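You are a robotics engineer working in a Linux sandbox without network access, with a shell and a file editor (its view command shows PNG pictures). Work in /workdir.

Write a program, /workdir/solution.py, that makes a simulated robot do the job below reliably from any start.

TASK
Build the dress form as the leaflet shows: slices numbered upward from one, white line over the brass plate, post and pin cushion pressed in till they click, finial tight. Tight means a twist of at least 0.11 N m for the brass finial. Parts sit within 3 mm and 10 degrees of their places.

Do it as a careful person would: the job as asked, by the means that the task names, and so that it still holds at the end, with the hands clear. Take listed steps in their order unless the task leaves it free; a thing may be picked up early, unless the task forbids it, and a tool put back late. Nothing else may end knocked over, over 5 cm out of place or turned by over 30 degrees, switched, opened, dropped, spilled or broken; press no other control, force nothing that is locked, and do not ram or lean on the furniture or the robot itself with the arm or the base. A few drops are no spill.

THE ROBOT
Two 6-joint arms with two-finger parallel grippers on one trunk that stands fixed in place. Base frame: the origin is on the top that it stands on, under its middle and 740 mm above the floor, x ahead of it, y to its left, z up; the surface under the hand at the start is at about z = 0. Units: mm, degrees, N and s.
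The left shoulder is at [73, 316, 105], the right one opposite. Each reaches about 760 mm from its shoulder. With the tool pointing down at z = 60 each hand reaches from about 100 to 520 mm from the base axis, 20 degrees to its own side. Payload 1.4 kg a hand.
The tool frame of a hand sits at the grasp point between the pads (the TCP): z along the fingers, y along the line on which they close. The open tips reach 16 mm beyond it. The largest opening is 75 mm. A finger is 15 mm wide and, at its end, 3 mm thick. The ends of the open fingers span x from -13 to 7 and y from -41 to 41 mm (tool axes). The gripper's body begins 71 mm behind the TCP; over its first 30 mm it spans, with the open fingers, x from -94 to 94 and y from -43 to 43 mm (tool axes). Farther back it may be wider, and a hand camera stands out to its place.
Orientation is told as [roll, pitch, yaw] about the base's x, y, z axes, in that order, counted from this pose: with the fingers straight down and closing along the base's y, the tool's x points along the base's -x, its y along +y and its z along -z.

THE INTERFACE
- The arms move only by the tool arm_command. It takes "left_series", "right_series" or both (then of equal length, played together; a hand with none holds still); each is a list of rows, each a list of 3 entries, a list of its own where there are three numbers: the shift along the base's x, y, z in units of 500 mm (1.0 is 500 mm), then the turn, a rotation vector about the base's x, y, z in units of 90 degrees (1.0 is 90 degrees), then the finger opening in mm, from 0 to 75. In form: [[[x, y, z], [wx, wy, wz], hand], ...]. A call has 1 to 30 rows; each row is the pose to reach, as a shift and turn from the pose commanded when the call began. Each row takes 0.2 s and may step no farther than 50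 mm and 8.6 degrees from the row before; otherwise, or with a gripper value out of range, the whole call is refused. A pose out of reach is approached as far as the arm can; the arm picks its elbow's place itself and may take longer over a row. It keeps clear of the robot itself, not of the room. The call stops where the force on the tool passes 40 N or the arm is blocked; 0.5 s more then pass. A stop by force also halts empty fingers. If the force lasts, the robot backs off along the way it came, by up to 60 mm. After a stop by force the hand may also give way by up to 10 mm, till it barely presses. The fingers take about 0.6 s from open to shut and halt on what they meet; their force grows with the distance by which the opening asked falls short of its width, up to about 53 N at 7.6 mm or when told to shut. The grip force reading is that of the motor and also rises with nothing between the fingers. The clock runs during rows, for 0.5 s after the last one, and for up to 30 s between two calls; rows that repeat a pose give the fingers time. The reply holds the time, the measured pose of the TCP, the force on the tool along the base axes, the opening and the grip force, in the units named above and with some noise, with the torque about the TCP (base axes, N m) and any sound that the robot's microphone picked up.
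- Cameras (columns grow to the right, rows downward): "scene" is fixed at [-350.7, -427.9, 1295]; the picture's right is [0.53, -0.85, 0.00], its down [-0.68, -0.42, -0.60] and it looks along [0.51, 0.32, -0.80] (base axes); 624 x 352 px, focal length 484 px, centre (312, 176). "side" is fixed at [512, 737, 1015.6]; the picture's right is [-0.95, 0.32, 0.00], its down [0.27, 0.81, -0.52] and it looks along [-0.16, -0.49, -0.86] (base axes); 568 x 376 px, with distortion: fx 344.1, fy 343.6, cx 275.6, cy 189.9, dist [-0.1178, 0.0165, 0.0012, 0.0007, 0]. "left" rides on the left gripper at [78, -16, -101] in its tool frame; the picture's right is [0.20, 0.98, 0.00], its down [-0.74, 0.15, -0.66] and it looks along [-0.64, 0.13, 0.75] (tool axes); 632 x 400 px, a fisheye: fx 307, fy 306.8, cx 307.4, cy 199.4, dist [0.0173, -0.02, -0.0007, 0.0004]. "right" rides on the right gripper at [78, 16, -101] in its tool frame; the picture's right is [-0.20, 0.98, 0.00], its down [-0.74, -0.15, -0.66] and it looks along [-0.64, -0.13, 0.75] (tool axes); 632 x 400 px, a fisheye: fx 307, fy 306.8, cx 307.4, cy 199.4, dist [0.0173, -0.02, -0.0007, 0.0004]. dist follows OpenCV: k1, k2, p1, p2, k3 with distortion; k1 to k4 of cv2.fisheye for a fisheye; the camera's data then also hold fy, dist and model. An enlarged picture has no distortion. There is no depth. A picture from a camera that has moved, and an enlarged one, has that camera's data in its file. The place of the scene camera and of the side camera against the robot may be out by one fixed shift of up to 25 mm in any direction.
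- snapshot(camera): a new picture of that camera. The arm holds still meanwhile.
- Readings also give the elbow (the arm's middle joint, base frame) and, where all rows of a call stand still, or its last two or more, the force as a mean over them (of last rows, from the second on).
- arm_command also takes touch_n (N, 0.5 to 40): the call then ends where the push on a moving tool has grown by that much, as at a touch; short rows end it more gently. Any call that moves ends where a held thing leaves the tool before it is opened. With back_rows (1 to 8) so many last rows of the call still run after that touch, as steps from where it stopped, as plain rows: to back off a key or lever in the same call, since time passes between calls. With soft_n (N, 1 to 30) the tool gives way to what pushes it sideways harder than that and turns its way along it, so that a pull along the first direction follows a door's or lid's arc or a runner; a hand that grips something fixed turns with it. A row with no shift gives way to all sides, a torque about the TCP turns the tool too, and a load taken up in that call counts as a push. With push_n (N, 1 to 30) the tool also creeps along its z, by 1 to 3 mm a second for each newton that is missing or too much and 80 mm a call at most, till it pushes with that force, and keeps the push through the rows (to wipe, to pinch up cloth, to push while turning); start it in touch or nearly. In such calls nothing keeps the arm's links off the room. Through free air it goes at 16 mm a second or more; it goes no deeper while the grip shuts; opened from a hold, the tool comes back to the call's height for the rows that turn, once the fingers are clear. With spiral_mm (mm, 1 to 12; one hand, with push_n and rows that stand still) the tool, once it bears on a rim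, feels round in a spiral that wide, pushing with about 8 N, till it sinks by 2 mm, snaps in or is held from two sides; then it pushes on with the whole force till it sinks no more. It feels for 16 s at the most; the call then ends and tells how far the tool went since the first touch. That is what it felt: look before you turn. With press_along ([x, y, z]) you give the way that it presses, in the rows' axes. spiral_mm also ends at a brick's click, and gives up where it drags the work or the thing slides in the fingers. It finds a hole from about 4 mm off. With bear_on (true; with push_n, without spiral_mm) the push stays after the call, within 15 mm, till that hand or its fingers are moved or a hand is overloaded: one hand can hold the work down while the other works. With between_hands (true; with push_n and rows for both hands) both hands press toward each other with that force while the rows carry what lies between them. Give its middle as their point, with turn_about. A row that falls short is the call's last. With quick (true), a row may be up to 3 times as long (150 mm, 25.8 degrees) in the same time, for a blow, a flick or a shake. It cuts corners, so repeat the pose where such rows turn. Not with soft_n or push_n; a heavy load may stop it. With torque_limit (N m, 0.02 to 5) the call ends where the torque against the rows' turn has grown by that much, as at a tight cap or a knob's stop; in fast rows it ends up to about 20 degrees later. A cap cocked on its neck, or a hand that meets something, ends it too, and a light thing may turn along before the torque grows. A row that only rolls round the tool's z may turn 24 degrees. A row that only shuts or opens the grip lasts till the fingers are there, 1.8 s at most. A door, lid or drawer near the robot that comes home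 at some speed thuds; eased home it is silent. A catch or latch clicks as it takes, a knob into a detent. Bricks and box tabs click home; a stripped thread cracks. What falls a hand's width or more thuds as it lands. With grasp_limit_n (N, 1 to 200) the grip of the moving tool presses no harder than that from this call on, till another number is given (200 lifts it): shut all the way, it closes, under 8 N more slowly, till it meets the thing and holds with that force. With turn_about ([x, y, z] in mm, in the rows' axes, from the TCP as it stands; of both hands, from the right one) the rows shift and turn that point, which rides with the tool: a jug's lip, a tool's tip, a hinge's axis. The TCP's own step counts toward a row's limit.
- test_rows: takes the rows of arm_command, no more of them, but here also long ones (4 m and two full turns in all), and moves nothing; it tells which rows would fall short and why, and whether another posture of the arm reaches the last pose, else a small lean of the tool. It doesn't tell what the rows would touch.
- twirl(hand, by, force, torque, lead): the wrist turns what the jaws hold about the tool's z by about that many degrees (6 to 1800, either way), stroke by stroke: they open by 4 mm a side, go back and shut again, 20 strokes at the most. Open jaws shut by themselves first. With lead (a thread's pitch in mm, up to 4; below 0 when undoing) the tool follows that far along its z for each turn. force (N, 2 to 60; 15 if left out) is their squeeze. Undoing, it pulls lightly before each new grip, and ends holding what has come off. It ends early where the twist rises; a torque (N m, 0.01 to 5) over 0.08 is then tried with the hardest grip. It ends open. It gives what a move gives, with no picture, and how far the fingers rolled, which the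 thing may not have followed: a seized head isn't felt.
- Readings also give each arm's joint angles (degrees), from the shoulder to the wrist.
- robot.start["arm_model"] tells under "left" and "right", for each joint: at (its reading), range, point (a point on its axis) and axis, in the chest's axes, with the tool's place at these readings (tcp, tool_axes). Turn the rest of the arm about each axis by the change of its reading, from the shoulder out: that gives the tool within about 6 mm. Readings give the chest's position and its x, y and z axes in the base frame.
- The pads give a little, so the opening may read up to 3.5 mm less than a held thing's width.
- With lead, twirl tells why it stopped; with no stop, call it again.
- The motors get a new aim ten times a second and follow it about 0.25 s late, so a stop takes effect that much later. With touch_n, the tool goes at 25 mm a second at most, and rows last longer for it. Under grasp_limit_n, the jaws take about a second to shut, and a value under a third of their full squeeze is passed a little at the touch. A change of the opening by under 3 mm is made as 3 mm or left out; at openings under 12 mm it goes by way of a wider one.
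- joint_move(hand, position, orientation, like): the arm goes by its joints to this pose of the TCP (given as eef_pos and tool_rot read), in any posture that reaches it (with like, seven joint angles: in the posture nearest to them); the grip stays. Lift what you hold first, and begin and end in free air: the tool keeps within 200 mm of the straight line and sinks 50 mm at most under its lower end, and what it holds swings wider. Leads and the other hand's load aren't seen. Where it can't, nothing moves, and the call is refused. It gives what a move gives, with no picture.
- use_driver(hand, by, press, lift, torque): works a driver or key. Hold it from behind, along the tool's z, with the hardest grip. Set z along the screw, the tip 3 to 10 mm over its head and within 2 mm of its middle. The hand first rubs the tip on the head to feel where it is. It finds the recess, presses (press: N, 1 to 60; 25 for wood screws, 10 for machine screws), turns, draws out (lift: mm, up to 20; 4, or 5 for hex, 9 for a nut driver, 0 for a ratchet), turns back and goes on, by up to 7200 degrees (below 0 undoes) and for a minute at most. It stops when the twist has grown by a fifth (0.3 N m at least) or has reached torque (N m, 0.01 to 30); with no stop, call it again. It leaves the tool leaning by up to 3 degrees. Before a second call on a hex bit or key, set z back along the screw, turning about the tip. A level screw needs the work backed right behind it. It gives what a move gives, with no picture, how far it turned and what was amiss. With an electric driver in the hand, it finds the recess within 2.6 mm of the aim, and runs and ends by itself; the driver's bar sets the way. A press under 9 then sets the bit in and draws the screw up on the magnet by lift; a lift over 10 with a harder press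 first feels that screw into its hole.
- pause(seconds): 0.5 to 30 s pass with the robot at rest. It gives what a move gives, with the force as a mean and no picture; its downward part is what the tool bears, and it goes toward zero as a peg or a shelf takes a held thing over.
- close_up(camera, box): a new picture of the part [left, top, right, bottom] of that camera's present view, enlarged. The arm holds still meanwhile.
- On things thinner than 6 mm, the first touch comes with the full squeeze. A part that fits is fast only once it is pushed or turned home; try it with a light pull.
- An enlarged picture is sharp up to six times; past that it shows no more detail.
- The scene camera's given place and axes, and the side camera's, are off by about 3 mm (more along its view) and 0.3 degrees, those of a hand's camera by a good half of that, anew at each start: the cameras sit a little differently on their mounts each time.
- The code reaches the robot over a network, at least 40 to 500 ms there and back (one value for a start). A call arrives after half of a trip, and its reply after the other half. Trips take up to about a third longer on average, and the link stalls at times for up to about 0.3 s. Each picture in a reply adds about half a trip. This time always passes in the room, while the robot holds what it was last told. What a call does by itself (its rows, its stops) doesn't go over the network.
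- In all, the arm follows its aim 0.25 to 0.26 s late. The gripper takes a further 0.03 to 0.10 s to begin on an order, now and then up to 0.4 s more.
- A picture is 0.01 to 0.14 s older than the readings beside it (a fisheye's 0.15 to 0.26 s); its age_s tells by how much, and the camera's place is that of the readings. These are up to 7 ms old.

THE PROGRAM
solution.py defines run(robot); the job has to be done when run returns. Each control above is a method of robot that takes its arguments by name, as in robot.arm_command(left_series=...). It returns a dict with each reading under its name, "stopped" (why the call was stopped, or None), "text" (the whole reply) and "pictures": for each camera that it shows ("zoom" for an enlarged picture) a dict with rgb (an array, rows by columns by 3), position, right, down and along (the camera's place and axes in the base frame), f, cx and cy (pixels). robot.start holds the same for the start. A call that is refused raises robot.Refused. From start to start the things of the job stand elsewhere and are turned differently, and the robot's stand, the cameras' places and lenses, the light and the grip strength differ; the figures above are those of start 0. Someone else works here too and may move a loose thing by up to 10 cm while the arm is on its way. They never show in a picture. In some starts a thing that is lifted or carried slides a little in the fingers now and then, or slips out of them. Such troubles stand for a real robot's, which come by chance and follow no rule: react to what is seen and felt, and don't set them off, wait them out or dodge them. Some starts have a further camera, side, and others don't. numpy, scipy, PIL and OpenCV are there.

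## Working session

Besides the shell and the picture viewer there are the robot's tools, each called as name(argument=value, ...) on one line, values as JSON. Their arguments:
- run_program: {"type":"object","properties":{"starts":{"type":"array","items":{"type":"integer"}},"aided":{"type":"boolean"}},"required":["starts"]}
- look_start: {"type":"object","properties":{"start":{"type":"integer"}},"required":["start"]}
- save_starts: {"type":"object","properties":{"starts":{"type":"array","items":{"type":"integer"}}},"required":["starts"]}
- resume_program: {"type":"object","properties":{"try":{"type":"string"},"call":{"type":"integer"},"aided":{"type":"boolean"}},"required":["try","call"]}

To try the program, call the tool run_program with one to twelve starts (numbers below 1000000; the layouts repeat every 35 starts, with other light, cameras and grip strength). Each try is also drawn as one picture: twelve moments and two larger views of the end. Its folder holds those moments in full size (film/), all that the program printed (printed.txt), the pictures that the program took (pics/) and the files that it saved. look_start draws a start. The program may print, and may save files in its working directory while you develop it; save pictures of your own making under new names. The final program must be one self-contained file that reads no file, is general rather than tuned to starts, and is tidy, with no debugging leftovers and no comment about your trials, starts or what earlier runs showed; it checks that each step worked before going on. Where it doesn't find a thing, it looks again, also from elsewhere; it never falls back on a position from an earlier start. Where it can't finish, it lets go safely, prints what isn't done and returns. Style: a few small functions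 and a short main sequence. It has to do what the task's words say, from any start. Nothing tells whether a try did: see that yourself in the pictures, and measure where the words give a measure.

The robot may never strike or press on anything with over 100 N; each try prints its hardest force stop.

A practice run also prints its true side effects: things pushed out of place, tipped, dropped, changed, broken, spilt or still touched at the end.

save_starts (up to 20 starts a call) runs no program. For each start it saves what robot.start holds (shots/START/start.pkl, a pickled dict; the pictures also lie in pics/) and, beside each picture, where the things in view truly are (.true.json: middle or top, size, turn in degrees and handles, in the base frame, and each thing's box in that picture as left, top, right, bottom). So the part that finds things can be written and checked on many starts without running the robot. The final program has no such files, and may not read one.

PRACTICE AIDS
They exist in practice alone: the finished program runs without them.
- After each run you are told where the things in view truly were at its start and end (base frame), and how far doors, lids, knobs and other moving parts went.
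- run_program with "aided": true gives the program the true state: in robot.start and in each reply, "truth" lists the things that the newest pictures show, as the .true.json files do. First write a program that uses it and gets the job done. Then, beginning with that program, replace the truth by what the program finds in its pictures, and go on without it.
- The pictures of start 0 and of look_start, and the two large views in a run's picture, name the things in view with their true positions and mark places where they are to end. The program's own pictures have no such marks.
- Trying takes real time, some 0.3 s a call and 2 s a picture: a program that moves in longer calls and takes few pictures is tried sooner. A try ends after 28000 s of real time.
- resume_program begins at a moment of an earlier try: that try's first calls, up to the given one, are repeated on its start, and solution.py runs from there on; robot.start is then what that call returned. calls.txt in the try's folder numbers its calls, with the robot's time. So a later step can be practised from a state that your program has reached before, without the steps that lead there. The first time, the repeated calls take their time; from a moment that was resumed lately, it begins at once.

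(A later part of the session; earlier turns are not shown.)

```bash
cd /workdir && ls && wc -l src/*.py dev/*.py
```

```text
__pycache__
ba.py
build.py
data
dev
devlib.py
fitm.py
kin.py
lib.py
meas.py
meas2.py
meas3.py
meas4.py
meas5.py
meas6.py
mock.py
mock2.py
mont.py
pics
runs
sfm.py
shots
solution.py
src
start0
t1.py
t2.py
t3.py
t4.py
t5.py
t6.py
t7.py
t8.py
t9.py
t_cov.py
t_survey.py
truth.py
v
   183 src/a_geom.py
   103 src/b_pic.py
   326 src/c_arm.py
   132 src/d_cal.py
   206 src/e_fit.py
   116 src/f_things.py
    57 src/g_bench.py
   223 src/i_handle.py
   291 src/j_job.py
    38 dev/close.py
    51 dev/e1.py
     9 dev/e2.py
    85 dev/e3.py
    57 dev/e4.py
    19 dev/e5.py
    62 dev/e6.py
    34 dev/e7.py
    12 dev/guard.py
    28 dev/probe.py
    11 dev/resume0.py
    13 dev/survey.py
   102 dev/trace.py
    23 dev/w0.py
  2181 total
```

```bash
cd /workdir && cat src/a_geom.py src/b_pic.py src/c_arm.py
```

```text
"""Builds the dress form with the two arms and their hand cameras.

Lengths are in mm, angles in degrees, poses are 4 x 4 matrices in the base frame.
"""
import copy
import itertools
from dataclasses import dataclass, field

import cv2
import numpy as np
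from scipy import ndimage
from scipy.linalg import block_diag
from scipy.spatial import cKDTree
from scipy.spatial.transform import Rotation

UP = np.array([0.0, 0.0, 1.0])
DOWN = np.diag([-1.0, 1.0, -1.0])


class Failed(Exception):
    """A step did not work."""


# ---------------------------------------------------------------- geometry

def rot(vector):
    return Rotation.from_rotvec(np.array(vector, float), degrees=True).as_matrix()


def rotvec(matrix):
    return Rotation.from_matrix(matrix[..., :3, :3]).as_rotvec(degrees=True)


def frame(axes=np.eye(3), at=(0, 0, 0)):
    axes, at = np.asarray(axes, float), np.asarray(at, float)
    pose = np.zeros(np.broadcast_shapes(axes.shape[:-2], at.shape[:-1]) + (4, 4))
    pose[..., :3, :3], pose[..., :3, 3], pose[..., 3, 3] = axes, at, 1
    return pose


def inv(pose):
    return np.linalg.inv(pose)


def apply(pose, points):
    return np.asarray(points, float) @ np.swapaxes(pose[..., :3, :3], -1, -2) + (
        pose[..., None, :3, 3] if pose.ndim > 2 else pose[:3, 3])


def shifted(pose, by):
    return frame(at=by) @ pose


def turned(pose, vector, about):
    return frame(rot(vector), about) @ frame(at=-np.asarray(about, float)) @ pose


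def norm(v):
    return np.linalg.norm(v, axis=-1)


def unit(v):
    return v / (norm(v)[..., None] + 1e-12)


def wrap(angle, period=360):
    return (angle + period / 2) % period - period / 2


def heading(v):
    return np.degrees(np.arctan2(v[..., 1], v[..., 0]))


def toward(angle):
    a = np.radians(angle)
    return np.stack([np.cos(a), np.sin(a), 0 * a], -1)


def lean(pose):
    return np.degrees(np.arccos(np.clip(pose[2, 2], -1, 1)))


def apart(a, b):
    """Distance and angle between poses."""
    cosine = ((a[..., :3, :3] * b[..., :3, :3]).sum((-1, -2)) - 1) / 2
    return norm(a[..., :3, 3] - b[..., :3, 3]), np.degrees(np.arccos(np.clip(cosine, -1, 1)))


def flat(at, yaw=0.0):
    return frame(rot(UP * yaw), at)


def tool(at, azimuth, tilt=0.0, spin=0.0):
    """Hand pose whose fingers lean from straight down toward the azimuth; the camera trails them."""
    return frame(rot(UP * azimuth) @ rot([0, -tilt, 0]) @ rot(UP * spin) @ DOWN, at)


def between(a, b, step=20.0, turn=6.0):
    """Poses along the straight way from a (left out) to b."""
    distance, angle = apart(a, b)
    count = int(max(distance / step, angle / turn)) + 1
    part = np.arange(1, count + 1)[:, None] / count
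    return frame(rot(part * rotvec(b @ inv(a))) @ a[:3, :3], a[:3, 3] + part * (b[:3, 3] - a[:3, 3]))


def filled(corners, step):
    """Points spread over a box-like solid given by its 2 x 2 x 2 corners."""
    grid = np.array(corners, float)
    for axis in range(3):
        low, high = np.take(grid, [0], axis), np.take(grid, [1], axis)
        count = int(norm(high - low).max() / step) + 2
        grid = np.concatenate([low + (high - low) * t for t in np.linspace(0, 1, count)], axis)
    skin = np.ones(grid.shape[:3], bool)
    skin[1:-1, 1:-1, 1:-1] = False
    return grid[skin]


def box(xs, ys, zs):
    return np.array([[[(x, y, z) for z in zs] for y in ys] for x in xs], float)


# ---------------------------------------------------------------- the arm's build

SHOULDER = np.array([20.0, 0.0, 105.0])
UPPER_ARM, FOREARM, FOREARM_BEND, WRIST_LINK = 264.0, 252.2, 13.76, 74.0
WRIST_TO_TCP = np.array([44.0, 0.0, 166.3])
JOINT_LOW = np.array([-140.0, -88, 16, -88, -88, -118])
JOINT_HIGH = np.array([140.0, 118, 175, 88, 88, 118])
JOINT_STIFFNESS = np.radians([80.0, 80, 80, 10, 10, 10])
JOINT_LAG = np.array([0.15, 0.27, 0.1, 0.3, 0.22, 0.25])
FINGER_SECTIONS = [(16, -9, 7, 3), (6, -14, 7, 5), (-20, -36, 8, 12), (-48, -66, 10, 19),
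                   (-62, -94, 11, 23), (-78, -94, 11, 23)]


def links(q, foot):
    """Shoulder, elbow, forearm end, wrist and tool pose for joint angles q."""
    q = np.asarray(q, float)
    swing = frame(rot(q[..., :1] * UP), foot)

    def pitched(angle):
        return frame(rot(angle[..., None] * [0, 1, 0]))

    shoulder = swing @ frame(at=SHOULDER) @ pitched(q[..., 1])
    elbow = shoulder @ frame(at=UP * UPPER_ARM) @ pitched(q[..., 2] - FOREARM_BEND)
    end = elbow @ frame(at=UP * FOREARM) @ pitched(q[..., 3] + FOREARM_BEND - 180)
    wrist = end @ frame(at=-UP * WRIST_LINK) @ frame(rot(q[..., 4:5] * [1, 0, 0]))
    hand = wrist @ frame(rot(q[..., 5:6] * UP) @ DOWN) @ frame(at=WRIST_TO_TCP)
    return shoulder, elbow, end, wrist, hand


def solve_joints(pose, foot):
    """Joint angles for a tool pose; nan where it is out of reach."""
    wrist = pose[..., :3, 3] - pose[..., :3, :3] @ WRIST_TO_TCP - foot
    yaw = heading(wrist)
    m = rot(-yaw[..., None] * UP) @ pose[..., :3, :3] @ DOWN
    pitch = np.arctan2(m[..., 0, 2], m[..., 2, 2])
    out = norm(wrist[..., :2]) + WRIST_LINK * np.sin(pitch) - SHOULDER[0]
    high = wrist[..., 2] + WRIST_LINK * np.cos(pitch) - SHOULDER[2]
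    cosine = (out ** 2 + high ** 2 - UPPER_ARM ** 2 - FOREARM ** 2) / (2 * UPPER_ARM * FOREARM)
    bend = np.arccos(np.where(np.abs(cosine) <= 1, cosine, np.nan))
    lift = np.arctan2(out, high) - np.arctan2(FOREARM * np.sin(bend), UPPER_ARM + FOREARM * np.cos(bend))
    bend = bend + np.radians(FOREARM_BEND)
    rest = [lift, bend, np.pi + pitch - lift - bend, np.arcsin(np.clip(-m[..., 1, 2], -1, 1)),
            np.arctan2(m[..., 1, 0], m[..., 1, 1])]
    return np.stack([yaw, *np.degrees(rest)], -1)


def leeway(q):
    """How far each joint is from its ends; toward the stretched elbow, that counts by the reach that is left."""
    left = np.minimum(q - JOINT_LOW, JOINT_HIGH - q)
    left[..., 2] = np.minimum(left[..., 2], (q[..., 2] - FOREARM_BEND) ** 2 / 160 - 1.1)
    return left


def finger_solids(gap):
    """Convex pieces of both fingers, in the tool frame."""
    return [np.array([[[(x, side * (gap / 2 + y), z) for y in (0, thick)] for x in (back, front)]
                      for z, back, front, thick in pair])
            for side in (-1, 1) for pair in zip(FINGER_SECTIONS, FINGER_SECTIONS[1:])]


PALM = box((-94, 12), (-45, 45), (-95, -71))
MOTOR = box((-85, -12), (-31, 31), (-195, -95))


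# ---------------------------------------------------------------- pictures

class Picture:
    """A picture of a hand camera with its lens and its calibrated pose."""

    def __init__(self, data, hand, joints, mount, gap):
        self.rgb = np.asarray(data["rgb"])
        self.hand, self.joints, self.gap = hand, joints, gap
        self.centre = np.array([data["cx"], data["cy"]]) - 0.5
        self.focal = np.array([data["f"], data.get("fy", data["f"])])
        self.lens = data["dist"] if data.get("model") == "fisheye" else None
        axes = Rotation.from_matrix(np.transpose([data["right"], data["down"], data["along"]]))
        self.read_pose = frame(axes.as_matrix(), data["position"])
        self.pose, self.mount = self.read_pose, mount
        self._free, self._smoothed = None, {}

    @property
    def eye(self):
        return self.pose[:3, 3]

    def bend(self, angle):
        return 1 + np.polyval([*self.lens[::-1], 0], angle ** 2)

    def pixels(self, local):
        if self.lens is None:
            plane = local[..., :2] / np.maximum(local[..., 2:], 1e-3)
        else:
            angle = np.minimum(np.arctan2(norm(local[..., :2]), local[..., 2]), 1.5)
            plane = unit(local[..., :2]) * (angle * self.bend(angle))[..., None]
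        return np.clip(plane * self.focal + self.centre, -9000, 9000)

    def project(self, points):
        return self.pixels(apply(inv(self.pose), points))

    def rays(self, pixels):
        """Directions in the camera's own axes."""
        plane = (np.asarray(pixels, float) - self.centre) / self.focal
        if self.lens is None:
            return unit(np.concatenate([plane, np.ones_like(plane[..., :1])], -1))
        angle = radius = norm(plane)
        for _ in range(6):
            angle = radius / self.bend(angle)
        return np.concatenate([unit(plane) * np.sin(angle)[..., None], np.cos(angle)[..., None]], -1)

    def cover(self, solids, margin=1.5):
        """Mask of the pixels within a margin (mm) of convex solids, each given by points on it."""
        mask = np.zeros(self.rgb.shape[:2], np.uint8)
        distance = max([norm(solid - self.eye).mean() for solid in solids[:1]] + [100])
        for solid in solids:
            cv2.fillConvexPoly(mask, cv2.convexHull(self.project(solid).astype(np.int32)), 1)
        return cv2.distanceTransform(1 - mask, cv2.DIST_L2, 3) <= margin * self.focal[0] / distance

    @property
    def free(self):
        """Mask of the pixels that show neither the gripper nor the lens's rim."""
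        if self._free is None:
            hand = self.pose @ inv(self.mount)
            self._free = ~self.cover([apply(hand, filled(solid, 15)) for solid in finger_solids(self.gap) + [PALM + 5 * UP]])
            if self.lens is not None:
                grid = np.indices(self._free.shape)[::-1].transpose(1, 2, 0)
                self._free &= norm(grid - self.centre) < self.focal[0]
            self._free[[0, 1, -2, -1]] = self._free[:, [0, 1, -2, -1]] = False
        return self._free

    def without(self, solids, margin=1.5):
        """A copy in which these solids hide what is behind them."""
        other = copy.copy(self)
        other._free = self.free & ~self.cover(solids, margin)
        return other

    def shows(self, pixels):
        height, width = self.free.shape
        u, v = np.moveaxis(np.rint(pixels).astype(int), -1, 0)
        return self.free[np.clip(v, 0, height - 1), np.clip(u, 0, width - 1)]

    def colours(self, pixels, image=None):
        """Colours at an array of pixels."""
        image = self.rgb if image is None else image
        where = np.asarray(pixels, np.float32)
        rows = where if where.ndim == 3 else where.reshape(-1, 1, 2)
        found = cv2.remap(image, rows, None, cv2.INTER_LINEAR, borderMode=cv2.BORDER_REPLICATE)
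        return found.reshape(where.shape[:-1] + image.shape[2:]).astype(np.float32)

    def smoothed(self, pixels):
        """The picture on a logarithmic scale, blurred for sampling it in steps of so many pixels."""
        level = int(np.clip(round(np.log2(pixels)), 0, 4))
        if level not in self._smoothed:
            self._smoothed[level] = np.log(cv2.GaussianBlur(self.rgb.astype(np.float32), None, 0.6 * 2 ** level) + 25)
        return self._smoothed[level]

    def lines(self, pixels):
        """Edges, widened to about so many pixels, as the cosine and sine of twice their direction."""
        level = int(np.clip(round(np.log2(pixels)), 0, 4))
        if -level - 1 not in self._smoothed:
            image = self.smoothed(2 ** level / 2)
            across, down = (cv2.Sobel(image, cv2.CV_32F, *order, scale=max(1, 2 ** level / 2) / 4) for order in ((1, 0), (0, 1)))
            power = (across ** 2 + down ** 2).sum(2)
            field = np.dstack([(down ** 2 - across ** 2).sum(2), -2 * (across * down).sum(2)])
            field /= (0.5 * power + cv2.GaussianBlur(power, None, 1.5 * 2 ** level) + 0.06 ** 2)[..., None]
            self._smoothed[-level - 1] = cv2.GaussianBlur(field, None, 0.6 * 2 ** level)
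        return self._smoothed[-level - 1] * self.free[..., None]


# ---------------------------------------------------------------- one arm

OFFSET, SAG, MOUNT_TURN, MOUNT_SHIFT, FOOT_SHIFT = slice(0, 6), 6, slice(7, 10), slice(10, 13), slice(13, 16)
ERROR_SPREAD = np.array([1.5, 1.5, 1.5, 4, 4, 4, 0.3, 0.2, 0.2, 0.2, 1.5, 1.5, 2.0, 6, 4, 4])


class Arm:
    """One arm: its readings, its calibration and its elementary moves.

    Poses going in and out are true poses; the calibration turns them into readings and back.
    """

    def __init__(self, robot, name):
        self.robot, self.name, self.reply = robot, name, robot.start
        self.foot = np.array([*robot.start["arm_model"][name]["point"][0][:2], 0.0])
        self.side = np.sign(self.foot[1])
        self.errors = np.zeros(len(ERROR_SPREAD))
        self.aim, self.lead, self.gap, self.load, self.held = self.joints, np.zeros(6), 75.0, None, None
        self.fisheye = Picture(robot.start["pictures"][name], name, None, None, self.gap)
        self.given_mount = inv(self.reading) @ self.fisheye.read_pose
        self.sounds = ""

    def value(self, key):
        return np.array(self.reply[f"{self.name}_{key}"], float)

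    @property
    def reading(self):
        axes = Rotation.from_euler("xyz", self.value("tool_rot"), degrees=True).as_matrix()
        return frame(axes @ DOWN, self.value("eef_pos"))

    @property
    def clicked(self):
        return "snap" in self.sounds or "click" in self.sounds

    def read_joints(self, reading):
        return solve_joints(reading, self.foot)

    @property
    def joints(self):
        yaw, lift, _, bend, pitch, swing, spin = self.value("joint angles")
        q = self.read_joints(self.reading)
        told = np.array([-self.side * yaw, lift, bend, pitch, self.side * (swing - 90), self.side * spin])
        return q if np.abs(q - told).max() < 1 else told

    def slack(self, q, errors=None):
        """True joint angles less the read ones."""
        errors = self.errors if errors is None else errors
        reach = np.sin(np.radians(q[..., 1])) + 0.6 * np.sin(np.radians(q[..., 1] + q[..., 2] - FOREARM_BEND))
        return errors[OFFSET] + errors[SAG] * reach[..., None] * np.eye(6)[1]

    def true_pose(self, q, errors=None):
        errors = self.errors if errors is None else errors
        return links(q + self.slack(q, errors), self.foot + errors[FOOT_SHIFT])[-1]

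    def mount(self, errors=None):
        errors = self.errors if errors is None else errors
        return self.given_mount @ frame(rot(errors[MOUNT_TURN]), errors[MOUNT_SHIFT])

    @property
    def pose(self):
        return self.true_pose(self.joints)

    def joints_for(self, pose, margin=2.0):
        """Joint readings at which the tool truly has this pose; nan where there are none."""
        q = solve_joints(pose, self.foot + self.errors[FOOT_SHIFT])
        q = q - self.slack(q)
        inside = leeway(q).min(-1) > margin
        return np.where(inside[..., None], q, np.nan)

    def reaches(self, poses, margin=2.0):
        return bool(np.isfinite(self.joints_for(np.asarray(poses), margin)).all())

    def play(self, joints, rest=0, **options):
        """Commands a series of joint readings, as far as there are any. Returns why it was stopped, or None.

        Each joint is told to go a little farther, by as much as its friction holds it back.
        """
        within = np.logical_and.accumulate(np.isfinite(joints).all(1))
        series = [self.aim + self.lead]
        for q in joints[within]:
            self.aim, self.lead = q, np.clip(self.lead + 4 * (q - self.aim), -JOINT_LAG, JOINT_LAG)
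            series.append(self.aim + self.lead)
        stopped = self.command(links(series + series[-1:] * rest, self.foot)[-1], **options)
        if stopped:
            self.aim, self.lead = self.joints, np.zeros(6)
        return stopped or (None if within.all() else "out of reach")

    def command(self, readings, **options):
        """Moves the tool from the first of these poses through the others."""
        readings = [readings[0]] + [pose for a, b in zip(readings, readings[1:]) for pose in between(a, b, 48, 8.3)]
        while len(readings) > 1:
            origin, size = readings[0], 1
            while size < min(30, len(readings) - 1) and apart(readings[size + 1], origin)[1] < 150:
                size += 1
            rows = [[((pose[:3, 3] - origin[:3, 3]) / 500).tolist(),
                     (rotvec(pose @ inv(origin)) / 90).tolist(), float(self.gap)] for pose in readings[1:size + 1]]
            self.reply, readings = self.robot.arm_command(**{f"{self.name}_series": rows}, **options), readings[size:]
            self.sounds += " ".join(line for line in self.reply["text"].splitlines() if line.startswith("heard"))
            if self.reply["stopped"] or "out of reach" in self.reply["text"]:
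                return self.reply["stopped"] or "out of reach"
        return None

    @property
    def goal(self):
        """The true pose that was last commanded."""
        return self.true_pose(self.aim)

    def reckon(self):
        """Counts further moves from where the arm is, not from where it was told to be."""
        self.aim = self.joints

    def follow(self, poses, rest=0, **options):
        return self.play(self.joints_for(np.array(poses), margin=-1), rest, **options)

    def line(self, pose, step=15.0, rest=0, **options):
        """Moves straight to a pose."""
        return self.follow(between(self.goal, pose, step), rest, **options)

    def settle(self, pose, within=0.7, tries=6):
        """Comes to rest at a nearby pose in free air; the last bit is made up by halves, as the joints jitter."""
        for _ in range(tries):
            distance, angle = apart(self.pose, pose)
            if distance < within and angle < within:
                break
            self.reckon()
            if distance < 3.5 and self.reaches(pose, -1):
                self.aim = (self.aim + self.joints_for(pose, -1)) / 2
            self.line(pose, rest=1)
        self.reckon()

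    def grip(self, gap, force=200):
        self.gap = gap
        self.play(self.aim[None], rest=1, grasp_limit_n=force)
        return float(self.value("finger_gap"))

    def press(self, origin, force):
        """Sets the soft joints off from a posture so that the tool pushes down with a force and nothing else."""
        slopes = (links(origin + 0.01 * np.eye(6), self.foot)[-1][:, 2, 3] - links(origin, self.foot)[-1][2, 3]) / 0.01
        goal = origin - force * slopes * np.degrees(1e-3) / JOINT_STIFFNESS
        return self.play(joint_steps(self.aim, goal, 1.0), rest=1)

    def place_camera(self, picture):
        read = links(picture.joints, self.foot)[-1]
        picture.pose = self.true_pose(picture.joints) @ self.mount() @ inv(read @ self.given_mount) @ picture.read_pose
        picture.mount = inv(self.true_pose(picture.joints)) @ picture.pose
        return picture

    def picture(self, data):
        return self.place_camera(Picture(data, self.name, self.joints, None, float(self.value("finger_gap"))))

    def snapshot(self):
        return self.picture(self.robot.snapshot(camera=self.name)["pictures"][self.name])

    def close_up(self, point, radius):
        """An enlarged picture of what lies within a radius of a point."""
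        local = apply(inv(self.pose @ self.mount()), point)
        height, width = self.fisheye.rgb.shape[:2]
        half = np.clip(self.fisheye.focal[0] * radius / norm(local), 53, 150)
        u, v = np.clip(self.fisheye.pixels(local), half, [width - half, height - half])
        corners = [int(u - half), int(v - half), int(u + half), int(v + half)]
        return self.picture(self.robot.close_up(camera=self.name, box=corners)["pictures"]["zoom"])

    def hand_solids(self, gap):
        """The hand's convex pieces, in the tool frame."""
        camera = apply(self.mount(), box((-12, 12), (-12, 12), (-24, 0)))
        stalk = np.array([box((-20, -10), (-5, 5), (-140, -130))[0], (camera[:, :, 0] + camera.mean((0, 1, 2))) / 2])
        return finger_solids(gap) + [PALM, MOTOR, camera, stalk]

    def hand_points(self, gap):
        """Points on the hand, in the tool frame."""
        return np.concatenate([filled(solid, 15 if solid is MOTOR else 9) for solid in self.hand_solids(gap)])

    def body(self, q, hand):
        """Points on the arm and on the hand for rows of joint readings, and whether the hand spares its own arm."""
        shoulder, elbow, end, wrist, pose = links(q + self.slack(q), self.foot + self.errors[FOOT_SHIFT])
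        hand = apply(pose, hand)
        beside = apply(inv(shoulder), hand)
        beside[..., 2] -= np.clip(beside[..., 2], 0, UPPER_ARM)
        post = hand - self.foot - UP * np.clip(hand[..., 2:], 0, SHOULDER[2])
        points = [apply(shoulder, UPPER_POINTS), apply(elbow, FORE_POINTS), apply(end, WRIST_POINTS), hand]
        return np.concatenate(points, -2), np.minimum(norm(beside), norm(post)).min(-1) > 55


UPPER_POINTS = filled(box((-32, 32), (-32, 32), (90, 300)), 22)
FORE_POINTS = filled(box((-55, 45), (-32, 32), (0, 280)), 22)
WRIST_POINTS = filled(box((-30, 85), (-32, 32), (-105, 0)), 22)


# ---------------------------------------------------------------- free space

class Ground:
    """Heights of everything on the table, on a grid; the arms keep above it."""

    CELL, CORNER, SHAPE = 2.0, np.array([-120.0, -900.0]), (480, 1050)
    PLACES = np.moveaxis(np.indices(SHAPE), 0, -1) * CELL + CORNER

    def __init__(self, heights=None):
        self.heights = np.zeros(self.SHAPE, np.float32) if heights is None else heights.astype(np.float32)

    @classmethod
    def cells(cls, points):
        index = np.rint((np.asarray(points)[..., :2] - cls.CORNER) / cls.CELL).astype(int)
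        return np.clip(index[..., 0], 0, cls.SHAPE[0] - 1), np.clip(index[..., 1], 0, cls.SHAPE[1] - 1)

    def at(self, points):
        return self.heights[self.cells(points)]

    def with_solid(self, points):
        """The ground with the outline of these points raised to the highest of them."""
        heights, mask = self.heights.copy(), np.zeros(self.SHAPE, np.uint8)
        cv2.fillConvexPoly(mask, cv2.convexHull(np.stack(self.cells(points)[::-1], -1).astype(np.int32)), 1)
        heights[mask > 0] = np.maximum(heights[mask > 0], np.max(np.asarray(points)[:, 2]))
        return Ground(heights)

    def with_points(self, points, radius):
        heights = np.zeros(self.SHAPE, np.float32)
        np.maximum.at(heights, self.cells(points), points[:, 2])
        return Ground(np.maximum(self.heights, Ground(heights).grown(radius).heights))

    def grown(self, radius):
        size = 2 * int(round(radius / self.CELL)) + 1
        return Ground(cv2.dilate(self.heights, cv2.getStructuringElement(cv2.MORPH_ELLIPSE, (size, size))))


class Room:
    """Tells how far an arm stays from the floor it may graze and from the things it has to avoid."""

    MARGINS = np.array([1.5, 4, 8, 14, 22])

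    def __init__(self, arm, floor, things):
        self.arm, self.floor = arm, floor
        grown = np.array([things.grown(margin).heights for margin in self.MARGINS])
        self.tops = np.where(grown > 0, grown + self.MARGINS[:, None, None], -99).astype(np.float32)

    def margins(self, q, hand):
        """Room above the floor and around things, for rows of joint readings; negative where there is none."""
        points, spared = self.arm.body(q, hand)
        rows, columns = Ground.cells(points)
        free = (points[..., 2] > self.tops[:, rows, columns]).all(-1) & spared
        return (points[..., 2] - self.floor.heights[rows, columns]).min(-1), np.where(free.T, self.MARGINS, -1).max(-1)

    def margin(self, poses, gap):
        """Room around things for poses of the hand; negative where a pose is barred."""
        q = self.arm.joints_for(np.reshape(poses, (-1, 4, 4)))
        result, hand = np.full(len(q), -1.0), self.arm.hand_points(gap)
        inside = np.flatnonzero(np.isfinite(q[:, 0]))
        for part in np.split(inside, range(100, len(inside), 100)) if len(inside) else []:
            above, around = self.margins(q[part], hand)
            result[part] = np.where(above > -3, around, -1)
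        return result.reshape(np.shape(poses)[:-2])


def joint_steps(a, b, size):
    count = int(np.max(np.abs(b - a) * [1.5, 1.3, 1.2, 0.8, 0.7, 0.6]) / size) + 1
    return a + (b - a) * np.arange(1, count + 1)[:, None] / count


def find_path(start, goal, is_free, rng):
    """Waypoints in joint space between two free postures, by two trees that grow together; or None."""
    def passes(a, b):
        return is_free(joint_steps(a, b, 2.0)).all()

    low = np.minimum(np.minimum(start, goal) - 10, [start[0] - 20, -70, 50, 20, -30, -60])
    high = np.maximum(np.maximum(start, goal) + 10, [start[0] + 20, 30, 150, 84, 30, 60])
    low, high = np.maximum(low, JOINT_LOW + 3), np.minimum(high, JOINT_HIGH - 3)
    trees = [[[start]], [[goal]]]
    path = [start, goal] if passes(start, goal) else None
    for turn in range(1500):
        if path:
            break
        grow, meet = trees[turn % 2], trees[1 - turn % 2]
        wish = rng.uniform(low, high)
        branch = min(grow, key=lambda way: norm(way[-1] - wish))
        step = branch[-1] + (wish - branch[-1]) * min(1, rng.uniform(10, 60) / norm(wish - branch[-1]))
        if passes(branch[-1], step):
            grow.append(branch + [step])
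            other = min(meet, key=lambda way: norm(way[-1] - step))
            if passes(step, other[-1]):
                path = (grow[-1] + other[::-1])[::-1 if turn % 2 else 1]
    for _ in range(30 if path and len(path) > 2 else 0):
        fine = [start] + [q for a, b in zip(path, path[1:]) for q in joint_steps(a, b, 12.0)]
        i, j = sorted(rng.choice(len(fine), 2, replace=False))
        if passes(fine[i], fine[j]):
            path = fine[:i + 1] + fine[j:]
    return path


def row_steps(path, foot):
    """Cuts a joint path into evenly long rows that the arm accepts."""
    fine = np.concatenate([path[:1]] + [joint_steps(a, b, 0.4) for a, b in zip(path, path[1:])])
    poses = links(fine, foot)[-1]
    distance, angle = apart(poses[1:], poses[:-1])
    progress = np.concatenate([[0], np.cumsum(np.maximum(distance / 36, angle / 6.8))])
    count = int(progress[-1]) + 1
    marks = np.concatenate([[0.4], np.arange(1, count), [count - 0.4, count]]) * progress[-1] / count
    return fine[np.minimum(np.searchsorted(progress, marks), len(fine) - 1)]


def travel(room, goal):
    """Moves the room's arm, with what it holds, through free air to a pose."""
    arm = room.arm
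    ends = np.array([arm.joints, arm.joints_for(goal)])
    if not np.isfinite(ends).all():
        raise Failed(f"a pose is out of the {arm.name} arm's reach")
    hand, places = arm.hand_points(max(arm.gap, float(arm.value("finger_gap")))), arm.true_pose(ends)
    hand = np.concatenate([hand, apply(arm.held, arm.load.solid)]) if arm.load else hand
    at_ends = np.minimum(*room.margins(ends, hand))
    if at_ends[1] < 0:
        raise Failed(f"no room for the {arm.name} arm")

    def is_free(q):
        distance, angle = apart(arm.true_pose(q)[:, None], places)
        needed = (at_ends - 3 + (distance + 2 * angle) / 6).min(1)
        return np.minimum(*room.margins(q, hand)) >= np.minimum(needed, most)

    for most in (22, 8):
        path = find_path(*ends, is_free, np.random.default_rng(0))
        if path:
            arm.reckon()
            stopped = arm.play(row_steps(np.array(path), arm.foot), rest=2)
            if stopped:
                raise Failed(f"the {arm.name} arm was stopped on its way: {stopped}")
            return
    raise Failed(f"no free way for the {arm.name} arm")
```

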